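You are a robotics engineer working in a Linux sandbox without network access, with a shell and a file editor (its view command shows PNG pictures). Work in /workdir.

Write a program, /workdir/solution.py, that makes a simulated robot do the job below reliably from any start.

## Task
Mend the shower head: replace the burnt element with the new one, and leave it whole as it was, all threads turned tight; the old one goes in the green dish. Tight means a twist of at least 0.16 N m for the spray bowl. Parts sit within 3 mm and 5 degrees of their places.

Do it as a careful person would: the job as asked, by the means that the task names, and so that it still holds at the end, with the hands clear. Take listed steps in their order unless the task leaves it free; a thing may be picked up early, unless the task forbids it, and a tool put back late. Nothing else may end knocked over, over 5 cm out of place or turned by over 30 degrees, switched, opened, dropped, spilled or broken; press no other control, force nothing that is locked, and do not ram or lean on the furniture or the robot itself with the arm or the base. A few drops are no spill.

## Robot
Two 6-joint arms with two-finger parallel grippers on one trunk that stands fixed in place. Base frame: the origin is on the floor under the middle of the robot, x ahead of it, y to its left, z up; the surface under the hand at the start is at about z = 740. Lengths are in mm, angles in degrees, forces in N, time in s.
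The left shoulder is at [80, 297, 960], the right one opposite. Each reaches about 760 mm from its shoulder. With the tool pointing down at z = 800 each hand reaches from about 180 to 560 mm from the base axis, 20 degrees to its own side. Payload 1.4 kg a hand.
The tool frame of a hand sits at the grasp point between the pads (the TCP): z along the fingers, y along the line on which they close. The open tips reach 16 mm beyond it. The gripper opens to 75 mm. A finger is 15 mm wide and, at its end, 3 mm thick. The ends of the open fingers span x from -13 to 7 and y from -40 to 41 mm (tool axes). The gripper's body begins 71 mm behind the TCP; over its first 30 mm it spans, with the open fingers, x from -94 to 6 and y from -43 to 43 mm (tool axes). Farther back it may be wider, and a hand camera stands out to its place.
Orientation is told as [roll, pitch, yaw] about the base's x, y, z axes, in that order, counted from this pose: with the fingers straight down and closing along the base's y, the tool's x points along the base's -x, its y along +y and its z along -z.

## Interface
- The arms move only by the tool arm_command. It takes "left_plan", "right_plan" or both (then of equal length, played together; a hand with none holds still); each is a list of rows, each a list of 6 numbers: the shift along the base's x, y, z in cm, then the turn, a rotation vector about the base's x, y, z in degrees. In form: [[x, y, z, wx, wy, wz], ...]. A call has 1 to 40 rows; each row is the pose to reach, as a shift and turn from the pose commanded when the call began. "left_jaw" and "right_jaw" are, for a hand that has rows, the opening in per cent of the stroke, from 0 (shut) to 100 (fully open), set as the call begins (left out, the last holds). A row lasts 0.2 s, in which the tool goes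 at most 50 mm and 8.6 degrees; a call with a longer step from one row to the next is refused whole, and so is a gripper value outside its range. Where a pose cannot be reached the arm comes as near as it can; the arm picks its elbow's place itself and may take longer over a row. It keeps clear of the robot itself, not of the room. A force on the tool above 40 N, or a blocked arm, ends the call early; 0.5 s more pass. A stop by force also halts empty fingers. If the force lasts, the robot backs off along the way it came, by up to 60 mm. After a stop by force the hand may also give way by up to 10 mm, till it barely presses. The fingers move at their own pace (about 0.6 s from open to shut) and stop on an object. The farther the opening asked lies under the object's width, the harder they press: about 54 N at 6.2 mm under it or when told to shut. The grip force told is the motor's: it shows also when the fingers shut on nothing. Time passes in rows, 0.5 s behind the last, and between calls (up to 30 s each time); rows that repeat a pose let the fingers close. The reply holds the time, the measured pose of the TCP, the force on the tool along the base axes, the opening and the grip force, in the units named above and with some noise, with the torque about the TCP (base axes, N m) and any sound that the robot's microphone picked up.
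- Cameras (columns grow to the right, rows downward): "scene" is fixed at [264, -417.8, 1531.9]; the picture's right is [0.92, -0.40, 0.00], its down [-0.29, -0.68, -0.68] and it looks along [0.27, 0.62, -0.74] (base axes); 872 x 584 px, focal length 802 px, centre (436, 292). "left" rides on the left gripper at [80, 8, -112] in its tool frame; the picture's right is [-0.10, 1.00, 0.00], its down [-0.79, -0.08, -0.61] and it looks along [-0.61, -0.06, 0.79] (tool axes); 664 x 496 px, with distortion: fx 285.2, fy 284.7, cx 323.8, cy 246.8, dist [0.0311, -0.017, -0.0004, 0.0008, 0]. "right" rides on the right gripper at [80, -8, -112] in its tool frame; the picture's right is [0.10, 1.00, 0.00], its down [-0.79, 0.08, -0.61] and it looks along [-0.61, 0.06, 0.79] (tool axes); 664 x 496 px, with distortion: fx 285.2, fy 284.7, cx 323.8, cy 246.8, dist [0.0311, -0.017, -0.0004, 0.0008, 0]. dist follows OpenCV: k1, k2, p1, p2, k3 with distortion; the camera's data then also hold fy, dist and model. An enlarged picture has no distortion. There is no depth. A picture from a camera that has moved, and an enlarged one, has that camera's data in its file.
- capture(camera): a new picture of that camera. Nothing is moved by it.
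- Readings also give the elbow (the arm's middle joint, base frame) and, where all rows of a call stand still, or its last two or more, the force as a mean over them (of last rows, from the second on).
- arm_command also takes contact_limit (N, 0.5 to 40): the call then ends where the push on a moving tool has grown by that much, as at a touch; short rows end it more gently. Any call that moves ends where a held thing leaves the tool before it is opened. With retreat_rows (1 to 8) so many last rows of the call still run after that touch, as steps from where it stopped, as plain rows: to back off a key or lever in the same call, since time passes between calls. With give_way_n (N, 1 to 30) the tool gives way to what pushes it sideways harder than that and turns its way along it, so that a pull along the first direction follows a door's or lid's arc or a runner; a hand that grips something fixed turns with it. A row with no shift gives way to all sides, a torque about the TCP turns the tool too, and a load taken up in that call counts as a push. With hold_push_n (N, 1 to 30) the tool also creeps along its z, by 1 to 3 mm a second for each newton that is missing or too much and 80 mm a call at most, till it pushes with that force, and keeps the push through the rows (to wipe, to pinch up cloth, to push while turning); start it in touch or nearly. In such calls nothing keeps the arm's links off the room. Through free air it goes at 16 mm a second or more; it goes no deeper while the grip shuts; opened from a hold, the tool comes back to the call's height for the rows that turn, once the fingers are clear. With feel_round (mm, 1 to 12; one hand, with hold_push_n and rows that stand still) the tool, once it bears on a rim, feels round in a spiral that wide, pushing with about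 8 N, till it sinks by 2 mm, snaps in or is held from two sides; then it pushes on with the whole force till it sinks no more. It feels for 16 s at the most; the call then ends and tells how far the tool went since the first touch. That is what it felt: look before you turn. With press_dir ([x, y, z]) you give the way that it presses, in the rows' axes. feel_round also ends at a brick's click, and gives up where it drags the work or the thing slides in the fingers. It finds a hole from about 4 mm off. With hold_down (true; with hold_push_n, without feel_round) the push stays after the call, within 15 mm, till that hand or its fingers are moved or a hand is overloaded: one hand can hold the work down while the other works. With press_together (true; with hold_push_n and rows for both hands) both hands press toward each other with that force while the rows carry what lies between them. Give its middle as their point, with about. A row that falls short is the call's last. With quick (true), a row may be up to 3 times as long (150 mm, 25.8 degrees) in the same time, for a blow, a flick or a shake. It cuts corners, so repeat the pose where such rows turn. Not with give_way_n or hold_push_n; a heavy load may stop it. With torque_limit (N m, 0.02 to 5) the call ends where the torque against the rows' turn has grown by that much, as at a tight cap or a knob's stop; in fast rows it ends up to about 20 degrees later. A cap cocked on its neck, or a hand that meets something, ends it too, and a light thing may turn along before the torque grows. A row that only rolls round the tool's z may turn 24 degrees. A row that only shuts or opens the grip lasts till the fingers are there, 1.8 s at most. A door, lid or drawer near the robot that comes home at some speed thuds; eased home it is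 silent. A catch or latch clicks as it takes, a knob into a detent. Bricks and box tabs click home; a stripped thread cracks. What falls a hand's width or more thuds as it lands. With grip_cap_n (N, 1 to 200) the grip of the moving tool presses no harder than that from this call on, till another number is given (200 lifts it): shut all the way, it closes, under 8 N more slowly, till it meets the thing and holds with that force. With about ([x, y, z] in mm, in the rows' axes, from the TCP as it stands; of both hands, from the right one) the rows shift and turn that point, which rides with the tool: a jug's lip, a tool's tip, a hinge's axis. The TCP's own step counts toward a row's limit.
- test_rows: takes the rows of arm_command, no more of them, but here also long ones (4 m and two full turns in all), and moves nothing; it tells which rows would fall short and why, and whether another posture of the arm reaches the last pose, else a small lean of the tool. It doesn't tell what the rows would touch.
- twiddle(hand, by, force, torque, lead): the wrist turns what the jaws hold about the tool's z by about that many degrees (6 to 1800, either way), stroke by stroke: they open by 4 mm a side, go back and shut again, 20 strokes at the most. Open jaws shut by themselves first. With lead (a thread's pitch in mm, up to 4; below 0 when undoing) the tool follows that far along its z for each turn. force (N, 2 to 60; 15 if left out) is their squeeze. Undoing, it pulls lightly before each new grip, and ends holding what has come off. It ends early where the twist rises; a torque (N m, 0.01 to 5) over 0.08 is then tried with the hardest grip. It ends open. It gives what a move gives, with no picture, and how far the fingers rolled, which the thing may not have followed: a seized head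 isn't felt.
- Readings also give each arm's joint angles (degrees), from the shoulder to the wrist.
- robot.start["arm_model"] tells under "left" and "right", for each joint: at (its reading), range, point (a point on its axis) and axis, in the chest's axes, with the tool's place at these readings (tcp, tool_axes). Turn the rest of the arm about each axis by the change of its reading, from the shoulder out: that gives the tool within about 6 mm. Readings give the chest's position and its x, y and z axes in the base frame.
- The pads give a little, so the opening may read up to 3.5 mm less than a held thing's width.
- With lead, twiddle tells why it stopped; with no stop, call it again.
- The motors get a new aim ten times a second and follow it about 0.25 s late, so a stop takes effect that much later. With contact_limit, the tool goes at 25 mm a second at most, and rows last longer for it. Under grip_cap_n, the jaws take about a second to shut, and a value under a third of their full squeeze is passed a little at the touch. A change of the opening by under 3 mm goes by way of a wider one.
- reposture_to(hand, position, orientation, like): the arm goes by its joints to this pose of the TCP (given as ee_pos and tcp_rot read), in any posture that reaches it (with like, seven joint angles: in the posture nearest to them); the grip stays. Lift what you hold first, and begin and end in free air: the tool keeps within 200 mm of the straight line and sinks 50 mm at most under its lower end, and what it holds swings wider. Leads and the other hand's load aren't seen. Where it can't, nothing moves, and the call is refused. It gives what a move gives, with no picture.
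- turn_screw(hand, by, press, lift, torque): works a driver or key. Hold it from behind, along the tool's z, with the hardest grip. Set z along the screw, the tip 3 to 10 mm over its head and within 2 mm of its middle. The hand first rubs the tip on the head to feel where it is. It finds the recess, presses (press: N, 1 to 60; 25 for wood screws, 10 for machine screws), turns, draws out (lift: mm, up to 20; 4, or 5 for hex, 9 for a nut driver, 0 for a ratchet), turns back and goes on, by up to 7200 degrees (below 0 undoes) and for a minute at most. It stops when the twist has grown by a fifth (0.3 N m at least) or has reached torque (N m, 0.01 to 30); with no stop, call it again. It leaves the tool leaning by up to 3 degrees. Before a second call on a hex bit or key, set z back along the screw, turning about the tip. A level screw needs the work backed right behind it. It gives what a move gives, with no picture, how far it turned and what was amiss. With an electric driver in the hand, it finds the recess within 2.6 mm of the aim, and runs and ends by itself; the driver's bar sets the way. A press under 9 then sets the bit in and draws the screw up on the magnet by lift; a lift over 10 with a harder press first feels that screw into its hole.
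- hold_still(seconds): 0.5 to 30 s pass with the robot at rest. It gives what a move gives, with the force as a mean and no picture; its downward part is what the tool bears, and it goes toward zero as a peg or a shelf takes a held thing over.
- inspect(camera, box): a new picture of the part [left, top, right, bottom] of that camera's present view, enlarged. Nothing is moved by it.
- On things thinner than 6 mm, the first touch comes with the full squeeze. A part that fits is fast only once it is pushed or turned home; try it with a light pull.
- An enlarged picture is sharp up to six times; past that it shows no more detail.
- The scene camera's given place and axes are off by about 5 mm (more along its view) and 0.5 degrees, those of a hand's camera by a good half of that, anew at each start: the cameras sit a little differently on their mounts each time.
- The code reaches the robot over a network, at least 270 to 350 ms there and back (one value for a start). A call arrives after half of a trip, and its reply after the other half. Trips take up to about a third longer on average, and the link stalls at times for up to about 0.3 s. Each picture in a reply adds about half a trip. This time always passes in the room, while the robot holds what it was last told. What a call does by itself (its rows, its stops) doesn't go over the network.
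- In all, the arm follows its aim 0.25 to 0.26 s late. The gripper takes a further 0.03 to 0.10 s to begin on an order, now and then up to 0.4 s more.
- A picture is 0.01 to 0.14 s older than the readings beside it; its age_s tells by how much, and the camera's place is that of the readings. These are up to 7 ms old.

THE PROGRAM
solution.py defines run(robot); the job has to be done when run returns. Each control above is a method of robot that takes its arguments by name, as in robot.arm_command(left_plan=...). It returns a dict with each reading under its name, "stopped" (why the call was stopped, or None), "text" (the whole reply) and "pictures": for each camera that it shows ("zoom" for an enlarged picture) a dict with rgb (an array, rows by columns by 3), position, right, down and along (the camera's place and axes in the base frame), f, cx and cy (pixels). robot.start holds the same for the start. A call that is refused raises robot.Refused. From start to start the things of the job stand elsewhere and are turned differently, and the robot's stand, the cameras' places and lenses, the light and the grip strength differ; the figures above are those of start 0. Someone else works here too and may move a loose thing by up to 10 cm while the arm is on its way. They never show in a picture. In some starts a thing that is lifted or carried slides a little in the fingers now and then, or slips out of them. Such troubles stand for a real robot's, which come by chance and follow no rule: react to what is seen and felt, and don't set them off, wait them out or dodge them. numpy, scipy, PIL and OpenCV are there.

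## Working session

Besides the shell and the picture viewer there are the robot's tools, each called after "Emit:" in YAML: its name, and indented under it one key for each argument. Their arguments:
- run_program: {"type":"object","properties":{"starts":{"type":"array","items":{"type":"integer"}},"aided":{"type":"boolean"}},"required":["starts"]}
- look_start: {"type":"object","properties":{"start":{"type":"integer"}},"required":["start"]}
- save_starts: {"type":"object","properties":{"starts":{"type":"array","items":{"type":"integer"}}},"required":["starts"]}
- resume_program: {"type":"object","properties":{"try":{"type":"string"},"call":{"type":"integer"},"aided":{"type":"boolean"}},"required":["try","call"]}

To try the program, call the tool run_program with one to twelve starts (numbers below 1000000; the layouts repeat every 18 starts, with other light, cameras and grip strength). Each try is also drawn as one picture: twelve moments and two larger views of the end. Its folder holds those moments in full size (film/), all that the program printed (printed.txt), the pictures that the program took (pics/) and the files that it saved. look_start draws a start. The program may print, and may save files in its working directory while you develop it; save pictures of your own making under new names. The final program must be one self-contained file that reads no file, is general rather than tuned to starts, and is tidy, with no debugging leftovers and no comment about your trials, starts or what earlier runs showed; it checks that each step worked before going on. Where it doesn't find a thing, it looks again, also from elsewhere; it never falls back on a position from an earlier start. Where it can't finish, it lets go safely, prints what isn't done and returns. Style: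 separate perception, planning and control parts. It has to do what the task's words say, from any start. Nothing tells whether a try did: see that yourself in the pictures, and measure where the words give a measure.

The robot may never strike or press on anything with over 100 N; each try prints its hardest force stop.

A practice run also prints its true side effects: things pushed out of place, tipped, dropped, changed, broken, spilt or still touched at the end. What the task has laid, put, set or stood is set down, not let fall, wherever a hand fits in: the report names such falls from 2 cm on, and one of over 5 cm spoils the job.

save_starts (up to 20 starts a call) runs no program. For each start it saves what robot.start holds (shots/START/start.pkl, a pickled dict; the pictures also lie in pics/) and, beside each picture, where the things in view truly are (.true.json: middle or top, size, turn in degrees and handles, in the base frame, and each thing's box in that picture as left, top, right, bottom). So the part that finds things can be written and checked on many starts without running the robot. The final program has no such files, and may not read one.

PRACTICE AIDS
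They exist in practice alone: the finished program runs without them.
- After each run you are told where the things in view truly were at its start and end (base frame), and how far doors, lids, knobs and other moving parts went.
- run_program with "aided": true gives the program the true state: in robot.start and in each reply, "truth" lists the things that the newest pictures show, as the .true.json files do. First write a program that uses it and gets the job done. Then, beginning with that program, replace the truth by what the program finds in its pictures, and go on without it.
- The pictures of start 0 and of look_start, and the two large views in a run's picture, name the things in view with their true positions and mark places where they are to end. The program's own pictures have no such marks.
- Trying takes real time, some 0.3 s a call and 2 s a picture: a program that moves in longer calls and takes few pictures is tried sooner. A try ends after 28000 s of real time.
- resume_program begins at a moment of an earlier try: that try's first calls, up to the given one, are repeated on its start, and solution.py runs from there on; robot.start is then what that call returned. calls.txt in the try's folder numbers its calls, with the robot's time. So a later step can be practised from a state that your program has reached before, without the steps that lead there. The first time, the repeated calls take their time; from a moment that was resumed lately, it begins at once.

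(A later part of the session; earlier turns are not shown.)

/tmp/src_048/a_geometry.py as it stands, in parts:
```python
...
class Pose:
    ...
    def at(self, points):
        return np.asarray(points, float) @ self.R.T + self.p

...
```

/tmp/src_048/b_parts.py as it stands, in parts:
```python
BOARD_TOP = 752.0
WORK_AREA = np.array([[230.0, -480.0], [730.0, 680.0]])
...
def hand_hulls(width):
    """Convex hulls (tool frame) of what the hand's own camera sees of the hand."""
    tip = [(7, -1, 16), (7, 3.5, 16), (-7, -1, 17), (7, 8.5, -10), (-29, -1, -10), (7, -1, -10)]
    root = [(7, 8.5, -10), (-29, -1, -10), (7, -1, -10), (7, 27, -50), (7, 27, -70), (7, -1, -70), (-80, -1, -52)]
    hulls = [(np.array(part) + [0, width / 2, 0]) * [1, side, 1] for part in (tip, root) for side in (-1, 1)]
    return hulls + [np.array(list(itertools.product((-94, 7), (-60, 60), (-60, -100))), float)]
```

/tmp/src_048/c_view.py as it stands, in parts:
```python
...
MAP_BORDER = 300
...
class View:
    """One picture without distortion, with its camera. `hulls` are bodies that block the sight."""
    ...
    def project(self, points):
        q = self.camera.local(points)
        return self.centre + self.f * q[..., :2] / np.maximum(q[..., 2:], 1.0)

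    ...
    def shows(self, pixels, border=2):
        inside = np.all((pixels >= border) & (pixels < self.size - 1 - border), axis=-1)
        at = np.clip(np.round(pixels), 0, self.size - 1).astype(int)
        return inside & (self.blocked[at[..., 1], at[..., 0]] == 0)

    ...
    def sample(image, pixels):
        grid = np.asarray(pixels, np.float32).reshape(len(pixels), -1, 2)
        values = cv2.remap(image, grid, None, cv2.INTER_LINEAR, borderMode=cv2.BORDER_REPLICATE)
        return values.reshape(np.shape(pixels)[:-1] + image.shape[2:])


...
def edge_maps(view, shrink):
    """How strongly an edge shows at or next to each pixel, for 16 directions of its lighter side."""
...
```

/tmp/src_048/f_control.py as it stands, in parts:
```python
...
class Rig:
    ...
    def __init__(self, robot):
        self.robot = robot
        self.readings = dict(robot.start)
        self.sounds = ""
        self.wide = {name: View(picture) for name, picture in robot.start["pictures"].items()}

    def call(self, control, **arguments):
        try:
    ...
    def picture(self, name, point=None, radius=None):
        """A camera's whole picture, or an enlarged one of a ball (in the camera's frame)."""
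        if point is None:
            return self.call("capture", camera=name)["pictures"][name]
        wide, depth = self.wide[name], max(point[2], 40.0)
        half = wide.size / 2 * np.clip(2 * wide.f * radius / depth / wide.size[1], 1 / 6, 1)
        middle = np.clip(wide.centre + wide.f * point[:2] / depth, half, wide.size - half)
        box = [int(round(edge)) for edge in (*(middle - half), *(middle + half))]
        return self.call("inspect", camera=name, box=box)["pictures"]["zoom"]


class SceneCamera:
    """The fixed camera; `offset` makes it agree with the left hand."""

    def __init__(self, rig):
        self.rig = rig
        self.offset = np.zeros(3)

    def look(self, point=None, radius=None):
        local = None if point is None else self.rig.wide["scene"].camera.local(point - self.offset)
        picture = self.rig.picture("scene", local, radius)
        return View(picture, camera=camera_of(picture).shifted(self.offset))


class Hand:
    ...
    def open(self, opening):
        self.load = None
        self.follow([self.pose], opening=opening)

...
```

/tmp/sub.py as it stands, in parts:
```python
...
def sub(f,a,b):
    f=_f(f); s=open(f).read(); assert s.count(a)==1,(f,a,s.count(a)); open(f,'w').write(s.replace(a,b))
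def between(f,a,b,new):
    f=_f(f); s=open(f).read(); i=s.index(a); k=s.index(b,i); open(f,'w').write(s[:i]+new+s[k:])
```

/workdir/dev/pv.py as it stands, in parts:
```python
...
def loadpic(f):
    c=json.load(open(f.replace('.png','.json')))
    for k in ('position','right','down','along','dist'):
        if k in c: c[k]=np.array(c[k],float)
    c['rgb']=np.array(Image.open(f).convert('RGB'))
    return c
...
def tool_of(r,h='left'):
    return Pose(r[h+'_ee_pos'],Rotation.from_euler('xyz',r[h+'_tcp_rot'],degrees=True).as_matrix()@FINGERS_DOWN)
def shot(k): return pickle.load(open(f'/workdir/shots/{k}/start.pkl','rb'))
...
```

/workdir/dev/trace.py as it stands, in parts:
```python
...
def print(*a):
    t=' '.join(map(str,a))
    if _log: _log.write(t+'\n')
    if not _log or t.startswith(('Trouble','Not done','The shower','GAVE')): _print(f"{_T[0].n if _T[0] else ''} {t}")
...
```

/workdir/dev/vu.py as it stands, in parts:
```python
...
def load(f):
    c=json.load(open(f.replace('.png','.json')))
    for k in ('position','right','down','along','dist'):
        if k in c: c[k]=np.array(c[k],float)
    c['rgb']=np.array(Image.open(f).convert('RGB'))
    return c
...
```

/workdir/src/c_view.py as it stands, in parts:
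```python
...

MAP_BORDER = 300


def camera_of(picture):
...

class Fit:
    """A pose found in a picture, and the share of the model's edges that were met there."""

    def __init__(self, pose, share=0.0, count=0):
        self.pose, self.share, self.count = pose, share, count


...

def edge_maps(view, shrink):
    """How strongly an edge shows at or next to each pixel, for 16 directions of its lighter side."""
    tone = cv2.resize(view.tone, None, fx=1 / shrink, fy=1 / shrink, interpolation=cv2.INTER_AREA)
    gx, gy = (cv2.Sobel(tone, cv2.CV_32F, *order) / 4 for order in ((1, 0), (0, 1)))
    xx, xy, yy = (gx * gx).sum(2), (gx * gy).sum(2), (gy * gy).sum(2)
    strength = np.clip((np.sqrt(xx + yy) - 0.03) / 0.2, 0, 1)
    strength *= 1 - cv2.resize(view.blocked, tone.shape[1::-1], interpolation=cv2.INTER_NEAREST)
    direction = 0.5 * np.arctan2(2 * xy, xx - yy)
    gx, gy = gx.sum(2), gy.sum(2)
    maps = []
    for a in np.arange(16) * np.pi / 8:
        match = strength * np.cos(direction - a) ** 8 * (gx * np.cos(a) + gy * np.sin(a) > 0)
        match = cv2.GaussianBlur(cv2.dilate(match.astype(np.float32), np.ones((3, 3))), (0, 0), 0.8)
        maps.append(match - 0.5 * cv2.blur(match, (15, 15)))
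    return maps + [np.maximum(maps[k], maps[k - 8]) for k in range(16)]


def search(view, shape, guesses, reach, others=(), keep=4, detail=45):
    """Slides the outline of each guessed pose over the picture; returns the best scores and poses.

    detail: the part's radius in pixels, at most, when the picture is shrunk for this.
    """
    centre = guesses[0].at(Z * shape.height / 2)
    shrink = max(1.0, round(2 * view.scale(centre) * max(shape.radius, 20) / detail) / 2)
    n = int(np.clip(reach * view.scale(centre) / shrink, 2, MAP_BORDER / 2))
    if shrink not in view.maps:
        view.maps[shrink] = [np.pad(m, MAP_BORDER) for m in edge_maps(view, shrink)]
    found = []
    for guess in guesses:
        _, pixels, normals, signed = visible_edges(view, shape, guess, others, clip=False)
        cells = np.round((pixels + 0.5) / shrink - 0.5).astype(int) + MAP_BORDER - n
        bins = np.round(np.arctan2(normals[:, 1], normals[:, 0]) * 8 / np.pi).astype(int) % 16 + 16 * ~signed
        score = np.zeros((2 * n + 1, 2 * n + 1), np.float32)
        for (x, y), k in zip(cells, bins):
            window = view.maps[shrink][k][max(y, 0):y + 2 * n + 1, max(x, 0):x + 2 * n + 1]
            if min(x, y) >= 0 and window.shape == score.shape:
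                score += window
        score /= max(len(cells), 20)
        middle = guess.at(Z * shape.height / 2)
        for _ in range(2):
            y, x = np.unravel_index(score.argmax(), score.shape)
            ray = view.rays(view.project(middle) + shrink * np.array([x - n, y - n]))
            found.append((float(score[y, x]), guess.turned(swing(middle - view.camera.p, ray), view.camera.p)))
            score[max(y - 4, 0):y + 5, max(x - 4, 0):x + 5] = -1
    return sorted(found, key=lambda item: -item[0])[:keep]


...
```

View /workdir/pics/m.png

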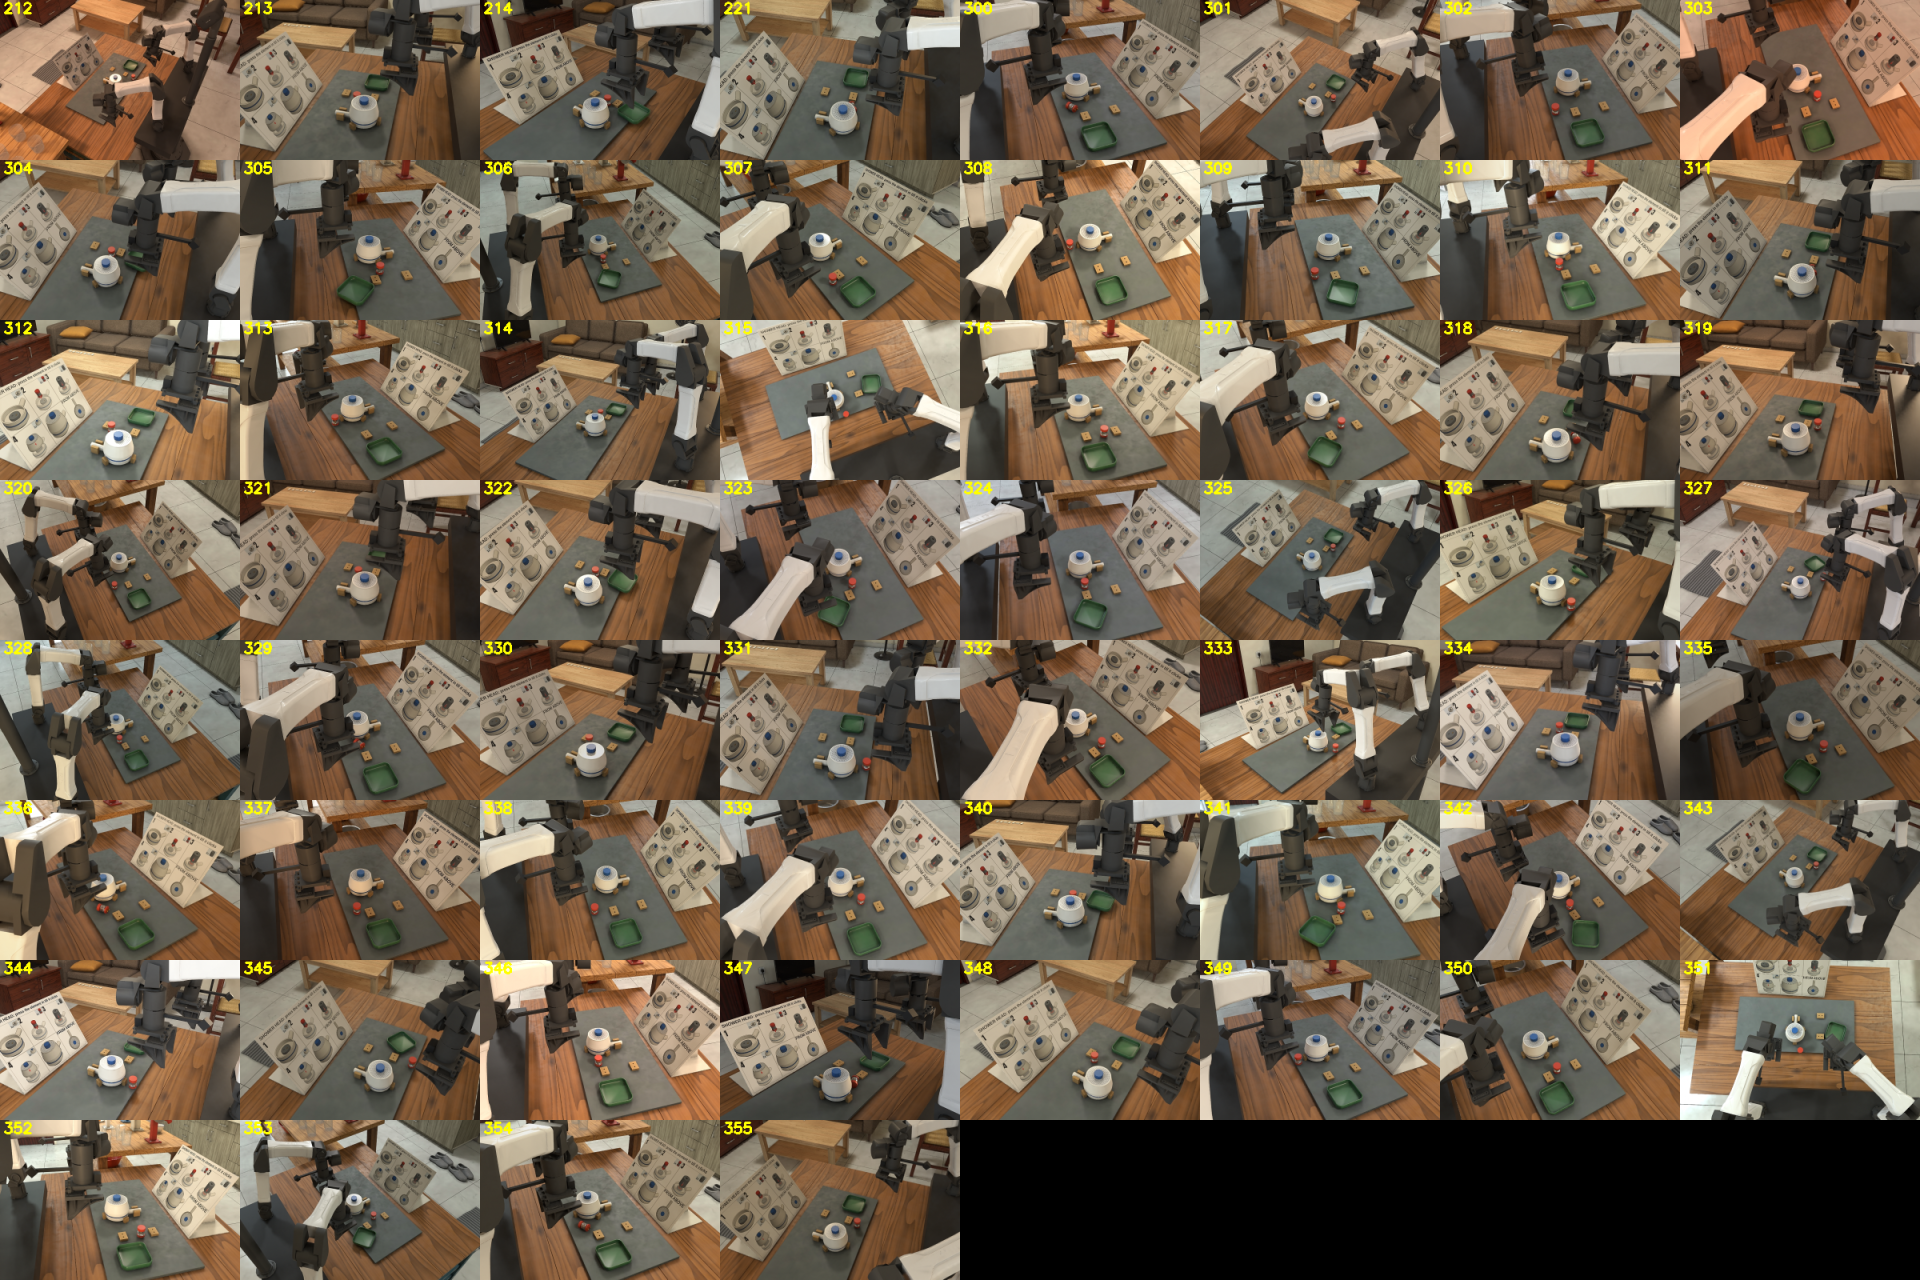

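```bash
cd /workdir; export OMP_NUM_THREADS=1 OPENBLAS_NUM_THREADS=1; cat > /tmp/c1.py <<'E'
exec(open('/workdir/dev/pv.py').read())
ks=sorted(int(k) for k in os.listdir('/workdir/shots'))
def truth(k):
    T={}
    for c in ('scene','left','right'):
        for o in json.load(open(f'/workdir/shots/{k}/pics/000_{c}.true.json'))['things']: T[o['name']]=o
    return T
if __name__=='__main__':
  grid=np.array([[x,y,BOARD_TOP] for x in range(420,661,10) for y in range(-100,381,10)],float)
  for k in ks:
    row=[]
    for c in ('scene','left','right'):
        p=loadpic(f'/workdir/shots/{k}/pics/000_{c}.png'); v=View(p)
        px=v.project(grid); ok=v.shows(px)
        rgb=v.sample(v.rgb.astype(np.float32),px)[ok]+1
        l=np.log(rgb); 
        row.append(f"{ok.mean():.2f} R-G {np.median(l[:,0]-l[:,1]):5.2f} B-G {np.median(l[:,2]-l[:,1]):5.2f} G {np.median(rgb[:,1]):4.0f}")
    print(f'{k:4d}',' | '.join(row))
E
python /tmp/c1.py
```

```text
   0 1.00 R-G  0.03 B-G -0.11 G  110 | 1.00 R-G  0.04 B-G -0.13 G  139 | 1.00 R-G  0.00 B-G -0.15 G  132
   1 1.00 R-G  0.02 B-G -0.11 G  111 | 1.00 R-G  0.05 B-G -0.12 G  130 | 1.00 R-G  0.03 B-G -0.13 G  144
   2 1.00 R-G  0.00 B-G -0.06 G   73 | 1.00 R-G -0.02 B-G -0.08 G   98 | 1.00 R-G -0.04 B-G -0.06 G  110
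   3 1.00 R-G -0.02 B-G -0.10 G   91 | 0.98 R-G  0.11 B-G -0.16 G   97 | 1.00 R-G  0.03 B-G -0.15 G  105
   4 1.00 R-G  0.02 B-G -0.11 G  103 | 1.00 R-G  0.01 B-G -0.11 G  137 | 1.00 R-G  0.04 B-G -0.13 G  159
   5 1.00 R-G -0.04 B-G -0.11 G  112 | 1.00 R-G -0.01 B-G -0.14 G  137 | 1.00 R-G  0.04 B-G -0.23 G   89
   6 1.00 R-G  0.04 B-G -0.14 G   84 | 0.98 R-G  0.09 B-G -0.16 G   82 | 1.00 R-G  0.01 B-G -0.14 G   91
   7 0.82 R-G -0.05 B-G -0.09 G   90 | 1.00 R-G -0.00 B-G -0.12 G  101 | 1.00 R-G  0.02 B-G -0.16 G  104
   8 1.00 R-G  0.01 B-G -0.11 G   99 | 0.98 R-G  0.12 B-G -0.14 G   97 | 1.00 R-G  0.02 B-G -0.13 G  106
   9 0.97 R-G  0.04 B-G -0.08 G  106 | 1.00 R-G -0.00 B-G -0.07 G  127 | 1.00 R-G  0.01 B-G -0.09 G  121
  10 0.94 R-G -0.07 B-G -0.06 G   94 | 1.00 R-G  0.02 B-G -0.21 G  122 | 1.00 R-G  0.00 B-G -0.16 G  115
  11 0.97 R-G  0.03 B-G -0.10 G  103 | 0.97 R-G  0.05 B-G -0.08 G  102 | 1.00 R-G  0.02 B-G -0.09 G  108
  12 1.00 R-G  0.04 B-G -0.15 G   93 | 1.00 R-G  0.04 B-G -0.14 G  115 | 1.00 R-G  0.04 B-G -0.09 G  108
  13 1.00 R-G -0.02 B-G -0.09 G   93 | 1.00 R-G  0.02 B-G -0.12 G  109 | 1.00 R-G  0.01 B-G -0.09 G  104
  14 1.00 R-G  0.13 B-G -0.18 G   80 | 1.00 R-G  0.03 B-G -0.16 G  139 | 1.00 R-G  0.06 B-G -0.18 G  134
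  15 1.00 R-G  0.02 B-G -0.11 G   90 | 1.00 R-G  0.05 B-G -0.13 G  116 | 1.00 R-G  0.05 B-G -0.15 G   98
  16 1.00 R-G -0.01 B-G -0.09 G   95 | 1.00 R-G -0.01 B-G -0.09 G  146 | 1.00 R-G  0.13 B-G -0.18 G  135
  17 1.00 R-G -0.01 B-G -0.12 G  109 | 1.00 R-G -0.02 B-G -0.12 G  115 | 1.00 R-G -0.05 B-G -0.10 G  129
 212 1.00 R-G  0.19 B-G -0.20 G   96 | 0.99 R-G  0.11 B-G -0.15 G  108 | 1.00 R-G  0.09 B-G -0.13 G  127
 213 0.99 R-G  0.01 B-G -0.12 G   93 | 1.00 R-G  0.05 B-G -0.17 G  109 | 1.00 R-G  0.00 B-G -0.14 G   89
 214 1.00 R-G -0.02 B-G -0.07 G   85 | 1.00 R-G  0.03 B-G -0.13 G  123 | 1.00 R-G  0.01 B-G -0.11 G  115
 221 1.00 R-G -0.05 B-G -0.08 G   93 | 1.00 R-G -0.02 B-G -0.12 G  113 | 1.00 R-G -0.02 B-G -0.16 G  104
 300 1.00 R-G -0.01 B-G -0.06 G   98 | 1.00 R-G -0.00 B-G -0.07 G  126 | 1.00 R-G -0.05 B-G -0.06 G  132
 301 1.00 R-G  0.04 B-G -0.12 G   89 | 0.98 R-G  0.09 B-G -0.15 G  100 | 1.00 R-G  0.02 B-G -0.14 G  110
 302 1.00 R-G  0.00 B-G -0.07 G   91 | 1.00 R-G  0.02 B-G -0.10 G  111 | 1.00 R-G  0.00 B-G -0.12 G  114
 303 1.00 R-G  0.22 B-G -0.22 G   89 | 1.00 R-G  0.05 B-G -0.12 G  134 | 1.00 R-G  0.05 B-G -0.13 G  109
 304 1.00 R-G -0.00 B-G -0.09 G   97 | 1.00 R-G  0.03 B-G -0.11 G  123 | 1.00 R-G -0.01 B-G -0.11 G  131
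 305 1.00 R-G -0.01 B-G -0.10 G   90 | 1.00 R-G  0.03 B-G -0.13 G  107 | 1.00 R-G  0.03 B-G -0.14 G  105
 306 1.00 R-G -0.04 B-G -0.12 G   83 | 1.00 R-G  0.02 B-G -0.11 G   98 | 1.00 R-G -0.03 B-G -0.12 G   93
 307 1.00 R-G -0.02 B-G -0.13 G   92 | 1.00 R-G  0.09 B-G -0.17 G  110 | 1.00 R-G  0.01 B-G -0.15 G  106
 308 1.00 R-G  0.02 B-G -0.17 G  121 | 1.00 R-G  0.03 B-G -0.18 G  129 | 1.00 R-G -0.02 B-G -0.13 G  145
 309 1.00 R-G -0.06 B-G -0.06 G  113 | 1.00 R-G  0.05 B-G -0.12 G  108 | 1.00 R-G -0.01 B-G -0.09 G  106
 310 1.00 R-G -0.00 B-G -0.11 G  109 | 0.98 R-G  0.00 B-G -0.10 G  103 | 1.00 R-G  0.02 B-G -0.13 G  127
 311 1.00 R-G  0.00 B-G -0.11 G   99 | 1.00 R-G  0.02 B-G -0.18 G  106 | 1.00 R-G  0.05 B-G -0.20 G   88
 312 0.96 R-G -0.03 B-G -0.09 G  133 | 1.00 R-G -0.02 B-G -0.08 G  140 | 1.00 R-G -0.04 B-G -0.12 G  123
 313 1.00 R-G  0.01 B-G -0.12 G   89 | 1.00 R-G  0.06 B-G -0.15 G  107 | 1.00 R-G  0.05 B-G -0.14 G  115
 314 1.00 R-G -0.02 B-G -0.09 G   97 | 1.00 R-G -0.00 B-G -0.08 G  148 | 1.00 R-G  0.03 B-G -0.13 G  117
 315 1.00 R-G -0.04 B-G -0.06 G  121 | 1.00 R-G -0.04 B-G -0.06 G  118 | 1.00 R-G -0.03 B-G -0.08 G  142
 316 1.00 R-G  0.03 B-G -0.14 G  121 | 1.00 R-G  0.02 B-G -0.13 G  151 | 1.00 R-G  0.01 B-G -0.16 G  134
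 317 1.00 R-G -0.00 B-G -0.11 G  104 | 1.00 R-G  0.04 B-G -0.15 G  128 | 1.00 R-G  0.04 B-G -0.22 G  122
 318 0.91 R-G  0.01 B-G -0.12 G  101 | 1.00 R-G  0.04 B-G -0.12 G  125 | 1.00 R-G -0.01 B-G -0.12 G  116
 319 0.83 R-G  0.07 B-G -0.15 G   90 | 1.00 R-G  0.00 B-G -0.12 G  122 | 1.00 R-G  0.04 B-G -0.15 G  109
 320 1.00 R-G  0.06 B-G -0.13 G   89 | 1.00 R-G  0.03 B-G -0.13 G  120 | 1.00 R-G  0.02 B-G -0.11 G  141
 321 0.99 R-G  0.06 B-G -0.13 G   89 | 1.00 R-G  0.05 B-G -0.14 G  112 | 1.00 R-G  0.01 B-G -0.09 G  108
 322 1.00 R-G  0.01 B-G -0.11 G  106 | 1.00 R-G  0.03 B-G -0.14 G  132 | 1.00 R-G  0.02 B-G -0.15 G  133
 323 1.00 R-G  0.00 B-G -0.06 G   96 | 1.00 R-G  0.02 B-G -0.08 G  131 | 1.00 R-G  0.00 B-G -0.12 G  123
 324 1.00 R-G -0.02 B-G -0.03 G  100 | 1.00 R-G -0.00 B-G -0.03 G  123 | 1.00 R-G -0.04 B-G -0.06 G  116
 325 1.00 R-G -0.07 B-G -0.05 G   90 | 0.98 R-G  0.06 B-G -0.07 G   78 | 1.00 R-G -0.04 B-G -0.07 G  112
 326 1.00 R-G -0.01 B-G -0.15 G  102 | 1.00 R-G  0.02 B-G -0.17 G  109 | 1.00 R-G  0.01 B-G -0.16 G  122
 327 0.99 R-G  0.02 B-G -0.06 G   98 | 1.00 R-G  0.04 B-G -0.10 G  117 | 1.00 R-G  0.04 B-G -0.13 G  125
 328 1.00 R-G -0.05 B-G -0.06 G   88 | 1.00 R-G -0.04 B-G -0.12 G  122 | 1.00 R-G -0.03 B-G -0.11 G  102
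 329 1.00 R-G  0.00 B-G -0.10 G   93 | 1.00 R-G  0.03 B-G -0.13 G  122 | 1.00 R-G  0.01 B-G -0.14 G  112
 330 0.98 R-G  0.02 B-G -0.12 G   94 | 1.00 R-G  0.05 B-G -0.14 G  118 | 1.00 R-G  0.05 B-G -0.17 G  102
 331 0.80 R-G -0.04 B-G -0.05 G   90 | 1.00 R-G -0.01 B-G -0.09 G  117 | 1.00 R-G -0.02 B-G -0.08 G  122
 332 1.00 R-G  0.08 B-G -0.15 G   94 | 1.00 R-G  0.02 B-G -0.12 G  138 | 1.00 R-G -0.00 B-G -0.12 G  127
 333 1.00 R-G -0.02 B-G -0.10 G  120 | 1.00 R-G -0.01 B-G -0.10 G  130 | 1.00 R-G -0.10 B-G -0.07 G  136
 334 0.99 R-G  0.01 B-G -0.06 G  101 | 1.00 R-G  0.03 B-G -0.09 G  128 | 1.00 R-G  0.03 B-G -0.10 G  120
 335 1.00 R-G  0.01 B-G -0.12 G   68 | 0.98 R-G  0.07 B-G -0.11 G   92 | 1.00 R-G -0.01 B-G -0.13 G   99
 336 1.00 R-G  0.02 B-G -0.13 G   92 | 1.00 R-G  0.04 B-G -0.13 G  108 | 1.00 R-G  0.00 B-G -0.13 G  160
 337 1.00 R-G  0.06 B-G -0.15 G   77 | 0.99 R-G  0.09 B-G -0.16 G   86 | 1.00 R-G  0.04 B-G -0.15 G   97
 338 1.00 R-G -0.02 B-G -0.09 G   98 | 1.00 R-G  0.03 B-G -0.12 G  126 | 1.00 R-G -0.01 B-G -0.11 G  131
 339 1.00 R-G  0.00 B-G -0.10 G   97 | 1.00 R-G  0.01 B-G -0.12 G  136 | 1.00 R-G  0.03 B-G -0.13 G  124
 340 1.00 R-G -0.01 B-G -0.08 G  110 | 1.00 R-G  0.01 B-G -0.11 G  150 | 1.00 R-G -0.02 B-G -0.13 G  129
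 341 1.00 R-G -0.08 B-G -0.07 G  101 | 1.00 R-G  0.02 B-G -0.13 G  132 | 1.00 R-G  0.01 B-G -0.13 G  129
 342 1.00 R-G  0.02 B-G -0.10 G   81 | 1.00 R-G -0.00 B-G -0.08 G  115 | 1.00 R-G -0.02 B-G -0.09 G  100
 343 1.00 R-G -0.02 B-G -0.08 G   90 | 0.98 R-G  0.07 B-G -0.12 G   78 | 1.00 R-G -0.03 B-G -0.12 G  125
 344 1.00 R-G  0.00 B-G -0.08 G  118 | 1.00 R-G  0.01 B-G -0.10 G  137 | 1.00 R-G  0.01 B-G -0.10 G  132
 345 0.77 R-G -0.01 B-G -0.10 G   89 | 1.00 R-G -0.00 B-G -0.09 G  118 | 1.00 R-G -0.02 B-G -0.09 G  117
 346 1.00 R-G  0.06 B-G -0.12 G  126 | 1.00 R-G  0.04 B-G -0.11 G  119 | 1.00 R-G  0.04 B-G -0.12 G  124
 347 1.00 R-G  0.00 B-G -0.09 G   75 | 1.00 R-G  0.02 B-G -0.09 G  110 | 1.00 R-G  0.07 B-G -0.17 G  106
 348 0.97 R-G  0.00 B-G -0.12 G   97 | 1.00 R-G  0.05 B-G -0.14 G  121 | 1.00 R-G  0.03 B-G -0.16 G  103
 349 1.00 R-G -0.02 B-G -0.06 G   97 | 1.00 R-G -0.06 B-G -0.04 G  116 | 1.00 R-G  0.04 B-G -0.14 G   98
 350 1.00 R-G -0.03 B-G -0.08 G   95 | 1.00 R-G  0.01 B-G -0.11 G  120 | 1.00 R-G -0.00 B-G -0.12 G  108
 351 1.00 R-G -0.08 B-G -0.06 G  119 | 1.00 R-G -0.02 B-G -0.09 G  149 | 1.00 R-G -0.02 B-G -0.12 G  136
 352 1.00 R-G  0.01 B-G -0.12 G  118 | 1.00 R-G  0.03 B-G -0.18 G  149 | 1.00 R-G  0.00 B-G -0.11 G  126
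 353 1.00 R-G -0.00 B-G -0.08 G   94 | 1.00 R-G -0.02 B-G -0.09 G  112 | 1.00 R-G  0.00 B-G -0.13 G   97
 354 1.00 R-G  0.00 B-G -0.11 G  114 | 1.00 R-G -0.00 B-G -0.10 G  123 | 1.00 R-G -0.01 B-G -0.13 G  101
 355 0.89 R-G  0.03 B-G -0.14 G   81 | 0.98 R-G  0.05 B-G -0.17 G   71 | 1.00 R-G  0.08 B-G -0.19 G   99
```

```bash
cd /workdir; export OMP_NUM_THREADS=1 OPENBLAS_NUM_THREADS=1; cat > /tmp/c2.py <<'E'
exec(open('/tmp/c1.py').read().split("if __name__")[0])
def est(v,pc,area=WORK_AREA):
    span=np.linspace(*area,60)
    px=v.project(np.array([[x,y,BOARD_TOP] for x in span[:,0] for y in span[:,1]]))
    t=np.log(v.sample(v.rgb.astype(np.float32),px[v.shows(px)])+1); ch=t-t[:,1:2]; w=ch[:,0]-ch[:,2]
    return np.median(ch[w<np.percentile(w,pc)],0)[[0,2]]
R={c:[] for c in ('scene','left','right')}
for k in ks:
    T=truth(k); h=np.array(T['spray bowl']['centre']) if 'spray bowl' in T else None
    if h is None: continue
    grid=np.array([[h[0]+x,h[1]+y,BOARD_TOP] for x in range(-80,200,8) for y in range(-330,331,8) if np.hypot(x,y)>110],float)
    for c in R:
        p=loadpic(f'/workdir/shots/{k}/pics/000_{c}.png'); v=View(p)
        if c!='scene':
            tool=tool_of(shot(k),c); v=View(p,[tool.at(hh) for hh in hand_hulls(75)])
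        px=v.project(grid); l=np.log(v.sample(v.rgb.astype(np.float32),px)[v.shows(px)]+1); ch=(l-l[:,1:2])[:,[0,2]]
        w=ch[:,0]-ch[:,1]; ref=np.median(ch[w<np.percentile(w,70)],0)
        R[c].append([k,*ref,*est(v,35),*est(v,20)])
for c,r in R.items():
    r=np.array(r); print(c,'ref median',np.median(r[:,1:3],0),'sd',r[:,1:3].std(0),'min',r[:,1:3].min(0),'max',r[:,1:3].max(0))
    for j in (3,5):
        e=r[:,j:j+2]-r[:,1:3]; print('   err',np.median(e,0),e.std(0),e.min(0),e.max(0),'est median',np.round(np.median(r[:,j:j+2],0),3))
    print([ (int(x[0]),round(x[1],2),round(x[2],2)) for x in r if abs(x[1]-np.median(r[:,1]))>0.06 or abs(x[2]-np.median(r[:,2]))>0.06])
E
timeout 550 python /tmp/c2.py
```

```text
scene ref median [-0.01 -0.09] sd [0.05 0.03] min [-0.1 -0.2] max [ 0.2  -0.01]
   err [0. 0.] [0.   0.01] [-0.01 -0.01] [0.01 0.05] est median [-0.01 -0.09]
   err [-0.    0.01] [0.01 0.01] [-0.01  0.  ] [0.02 0.06] est median [-0.01 -0.08]
[(10, np.float64(-0.08), np.float64(-0.05)), (14, np.float64(0.06), np.float64(-0.15)), (212, np.float64(0.17), np.float64(-0.2)), (303, np.float64(0.2), np.float64(-0.2)), (308, np.float64(0.02), np.float64(-0.15)), (319, np.float64(0.07), np.float64(-0.15)), (321, np.float64(0.05), np.float64(-0.13)), (324, np.float64(-0.03), np.float64(-0.01)), (325, np.float64(-0.08), np.float64(-0.04)), (341, np.float64(-0.1), np.float64(-0.05)), (346, np.float64(0.05), np.float64(-0.11)), (351, np.float64(-0.09), np.float64(-0.05))]
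left ref median [-0.01 -0.1 ] sd [0.03 0.03] min [-0.09 -0.19] max [ 0.08 -0.02]
   err [ 0.01 -0.  ] [0.   0.01] [-0.   -0.03] [0.02 0.  ] est median [ 0.   -0.11]
   err [-0.    0.01] [0. 0.] [-0.01 -0.  ] [0.   0.02] est median [-0.01 -0.1 ]
[(2, np.float64(-0.07), np.float64(-0.03)), (10, np.float64(-0.01), np.float64(-0.19)), (212, np.float64(0.08), np.float64(-0.15)), (221, np.float64(-0.07), np.float64(-0.09)), (300, np.float64(-0.04), np.float64(-0.04)), (307, np.float64(0.06), np.float64(-0.16)), (324, np.float64(-0.02), np.float64(-0.02)), (325, np.float64(-0.02), np.float64(-0.03)), (328, np.float64(-0.07), np.float64(-0.11)), (349, np.float64(-0.09), np.float64(-0.03)), (352, np.float64(0.02), np.float64(-0.17))]
right ref median [-0.01 -0.08] sd [0.03 0.03] min [-0.11 -0.16] max [0.11 0.  ]
   err [ 0. -0.] [0.   0.01] [-0.   -0.03] [0.01 0.01] est median [-0.01 -0.09]
   err [-0.    0.01] [0. 0.] [-0.01  0.  ] [0.   0.02] est median [-0.01 -0.08]
[(2, np.float64(-0.05), np.float64(-0.02)), (14, np.float64(0.04), np.float64(-0.15)), (16, np.float64(0.11), np.float64(-0.14)), (17, np.float64(-0.08), np.float64(-0.06)), (212, np.float64(0.06), np.float64(-0.12)), (300, np.float64(-0.05), np.float64(-0.02)), (311, np.float64(0.01), np.float64(-0.15)), (324, np.float64(-0.05), np.float64(0.0)), (325, np.float64(-0.06), np.float64(-0.02)), (333, np.float64(-0.11), np.float64(-0.03)), (355, np.float64(0.06), np.float64(-0.16))]
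```

```bash
cd /workdir; export OMP_NUM_THREADS=1 OPENBLAS_NUM_THREADS=1; cat /tmp/sub.py; cat > /tmp/e1.py <<'E'
exec(open('/tmp/sub.py').read())
sub('c','''MAP_BORDER = 300

''','''BOARD_GREY = np.array([0.99, 1.0, 0.914])

''')
sub('c','''    return maps + [np.maximum(maps[k], maps[k - 8]) for k in range(16)]
''','''    return maps + [np.maximum(maps[k], maps[k + 8]) for k in range(8)] * 2
''')
sub('c','''2, MAP_BORDER / 2))''','''2, 150))''')
sub('c','''[np.pad(m, MAP_BORDER) for m in edge_maps(view, shrink)]''','''edge_maps(view, shrink)''')
sub('c',''' - 0.5).astype(int) + MAP_BORDER - n
''',''' - 0.5).astype(int) - n
''')
sub('c','''        for (x, y), k in zip(cells, bins):
            window = view.maps[shrink][k][max(y, 0):y + 2 * n + 1, max(x, 0):x + 2 * n + 1]
            if min(x, y) >= 0 and window.shape == score.shape:
                score += window
''','''        for (x, y), k in zip(cells.tolist(), bins.tolist()):
            window = view.maps[shrink][k][max(y, 0):max(y + 2 * n + 1, 0), max(x, 0):max(x + 2 * n + 1, 0)]
            top, left = max(-y, 0), max(-x, 0)
            score[top:top + window.shape[0], left:left + window.shape[1]] += window
''')
sub('c','''class Fit:
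    """A pose found''','''def white_balance(view):
    """The channel gains that give the board, the least warm thing in the work area, its own grey."""
    xs, ys = np.linspace(*WORK_AREA, 60).T
    pixels = view.project([[x, y, BOARD_TOP] for x in xs for y in ys])
    colours = view.sample(view.rgb, pixels)[view.shows(pixels)] + 1.0
    if len(colours) < 100:
        return np.ones(3)
    warmth = colours[:, 0] / colours[:, 2]
    return BOARD_GREY / np.median((colours / colours[:, 1:2])[warmth <= np.percentile(warmth, 35)], 0)


class Fit:
    """A pose found''')
sub('f','''        self.wide = {name: View(picture) for name, picture in robot.start["pictures"].items()}
''','''        self.wide = {name: View(picture) for name, picture in robot.start["pictures"].items()}
        self.gains = {name: white_balance(view) for name, view in self.wide.items()}
''')
between('f','''        if point is None:
            return self.call("capture"''','''class SceneCamera''','''        if point is None:
            picture = self.call("capture", camera=name)["pictures"][name]
        else:
            wide, depth = self.wide[name], max(point[2], 40.0)
            half = wide.size / 2 * np.clip(2 * wide.f * radius / depth / wide.size[1], 1 / 6, 1)
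            middle = np.clip(wide.centre + wide.f * point[:2] / depth, half, wide.size - half)
            box = [int(round(edge)) for edge in (*(middle - half), *(middle + half))]
            picture = self.call("inspect", camera=name, box=box)["pictures"]["zoom"]
        return {**picture, "rgb": np.clip(picture["rgb"] * self.gains[name] + 0.5, 0, 255).astype(np.uint8)}


''')
E
python /tmp/e1.py; sed -n 28,58p src/f_control.py; grep -n MAP_BORDER -r src dev | head; python - <<'E'
import pickle,json,os
s=pickle.load(open('/workdir/shots/0/start.pkl','rb'))
for j in s['arm_model']['left'] if isinstance(s['arm_model']['left'],list) else s['arm_model']['left'].items(): print(j)
Y=set()
for k in os.listdir('/workdir/shots'):
    for c in ('scene','left','right'):
        for o in json.load(open(f'/workdir/shots/{k}/pics/000_{c}.true.json'))['things']:
            if o['name']=='shower housing': Y.add(o['yaw'])
print(Y)
E
```

```text
def _f(f): return f if '/' in f else '/workdir/src/'+{'a':'a_geometry','b':'b_models','p':'b_parts','c':'c_view','d':'d_find','e':'e_plan','f':'f_control','g':'g_bench','h':'h_job'}[f]+'.py'
def sub(f,a,b):
    f=_f(f); s=open(f).read(); assert s.count(a)==1,(f,a,s.count(a)); open(f,'w').write(s.replace(a,b))
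def between(f,a,b,new):
    f=_f(f); s=open(f).read(); i=s.index(a); k=s.index(b,i); open(f,'w').write(s[:i]+new+s[k:])
        self.wide = {name: View(picture) for name, picture in robot.start["pictures"].items()}
        self.gains = {name: white_balance(view) for name, view in self.wide.items()}

    def call(self, control, **arguments):
        try:
            reply = getattr(self.robot, control)(**arguments)
        except self.robot.Refused as refusal:
            raise Trouble(f"{control} was refused: {refusal}") from refusal
        self.readings.update(reply)
        self.sounds += "".join(line for line in reply["text"].splitlines() if line.startswith("heard"))
        return reply

    def listen(self):
        """What was heard since the last listening."""
        sounds, self.sounds = self.sounds, ""
        return sounds

    def picture(self, name, point=None, radius=None):
        """A camera's whole picture, or an enlarged one of a ball (in the camera's frame)."""
        if point is None:
            picture = self.call("capture", camera=name)["pictures"][name]
        else:
            wide, depth = self.wide[name], max(point[2], 40.0)
            half = wide.size / 2 * np.clip(2 * wide.f * radius / depth / wide.size[1], 1 / 6, 1)
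            middle = np.clip(wide.centre + wide.f * point[:2] / depth, half, wide.size - half)
            box = [int(round(edge)) for edge in (*(middle - half), *(middle + half))]
            picture = self.call("inspect", camera=name, box=box)["pictures"]["zoom"]
        return {**picture, "rgb": np.clip(picture["rgb"] * self.gains[name] + 0.5, 0, 255).astype(np.uint8)}


class SceneCamera:
('at', [9.48, 5.41, 0.0, 87.13, 87.0, 89.6, 9.04])
('range', [[-148.0, 173.0], [-88.0, 118.0], [0.0, 0.0], [2.0, 175.0], [-88.0, 88.0], [2.0, 178.0], [-118.0, 118.0]])
('point', [[60.0, 300.0, -40.9], [79.7, 296.7, 0.0], [79.7, 296.7, 0.0], [104.3, 292.6, 262.8], [348.3, 251.8, 311.9], [387.9, 245.3, 238.2], [349.2, 251.5, 202.6]])
('axis', [[0.0, 0.0, -1.0], [0.1646, 0.9864, 0.0], [0.0, 0.0, 0.0], [0.1646, 0.9864, 0.0], [0.1646, 0.9864, 0.0], [0.9863, -0.1646, 0.0081], [-0.0068, 0.0083, 0.9999]])
('slides', [False, False, False, False, False, False, False])
('tcp', [306.0, 250.7, 71.3])
('tool_axes', [[-1.0, 0.0075, -0.0069], [0.0076, 0.9999, -0.0082], [0.0068, -0.0083, -0.9999]])
{-90.0}
```

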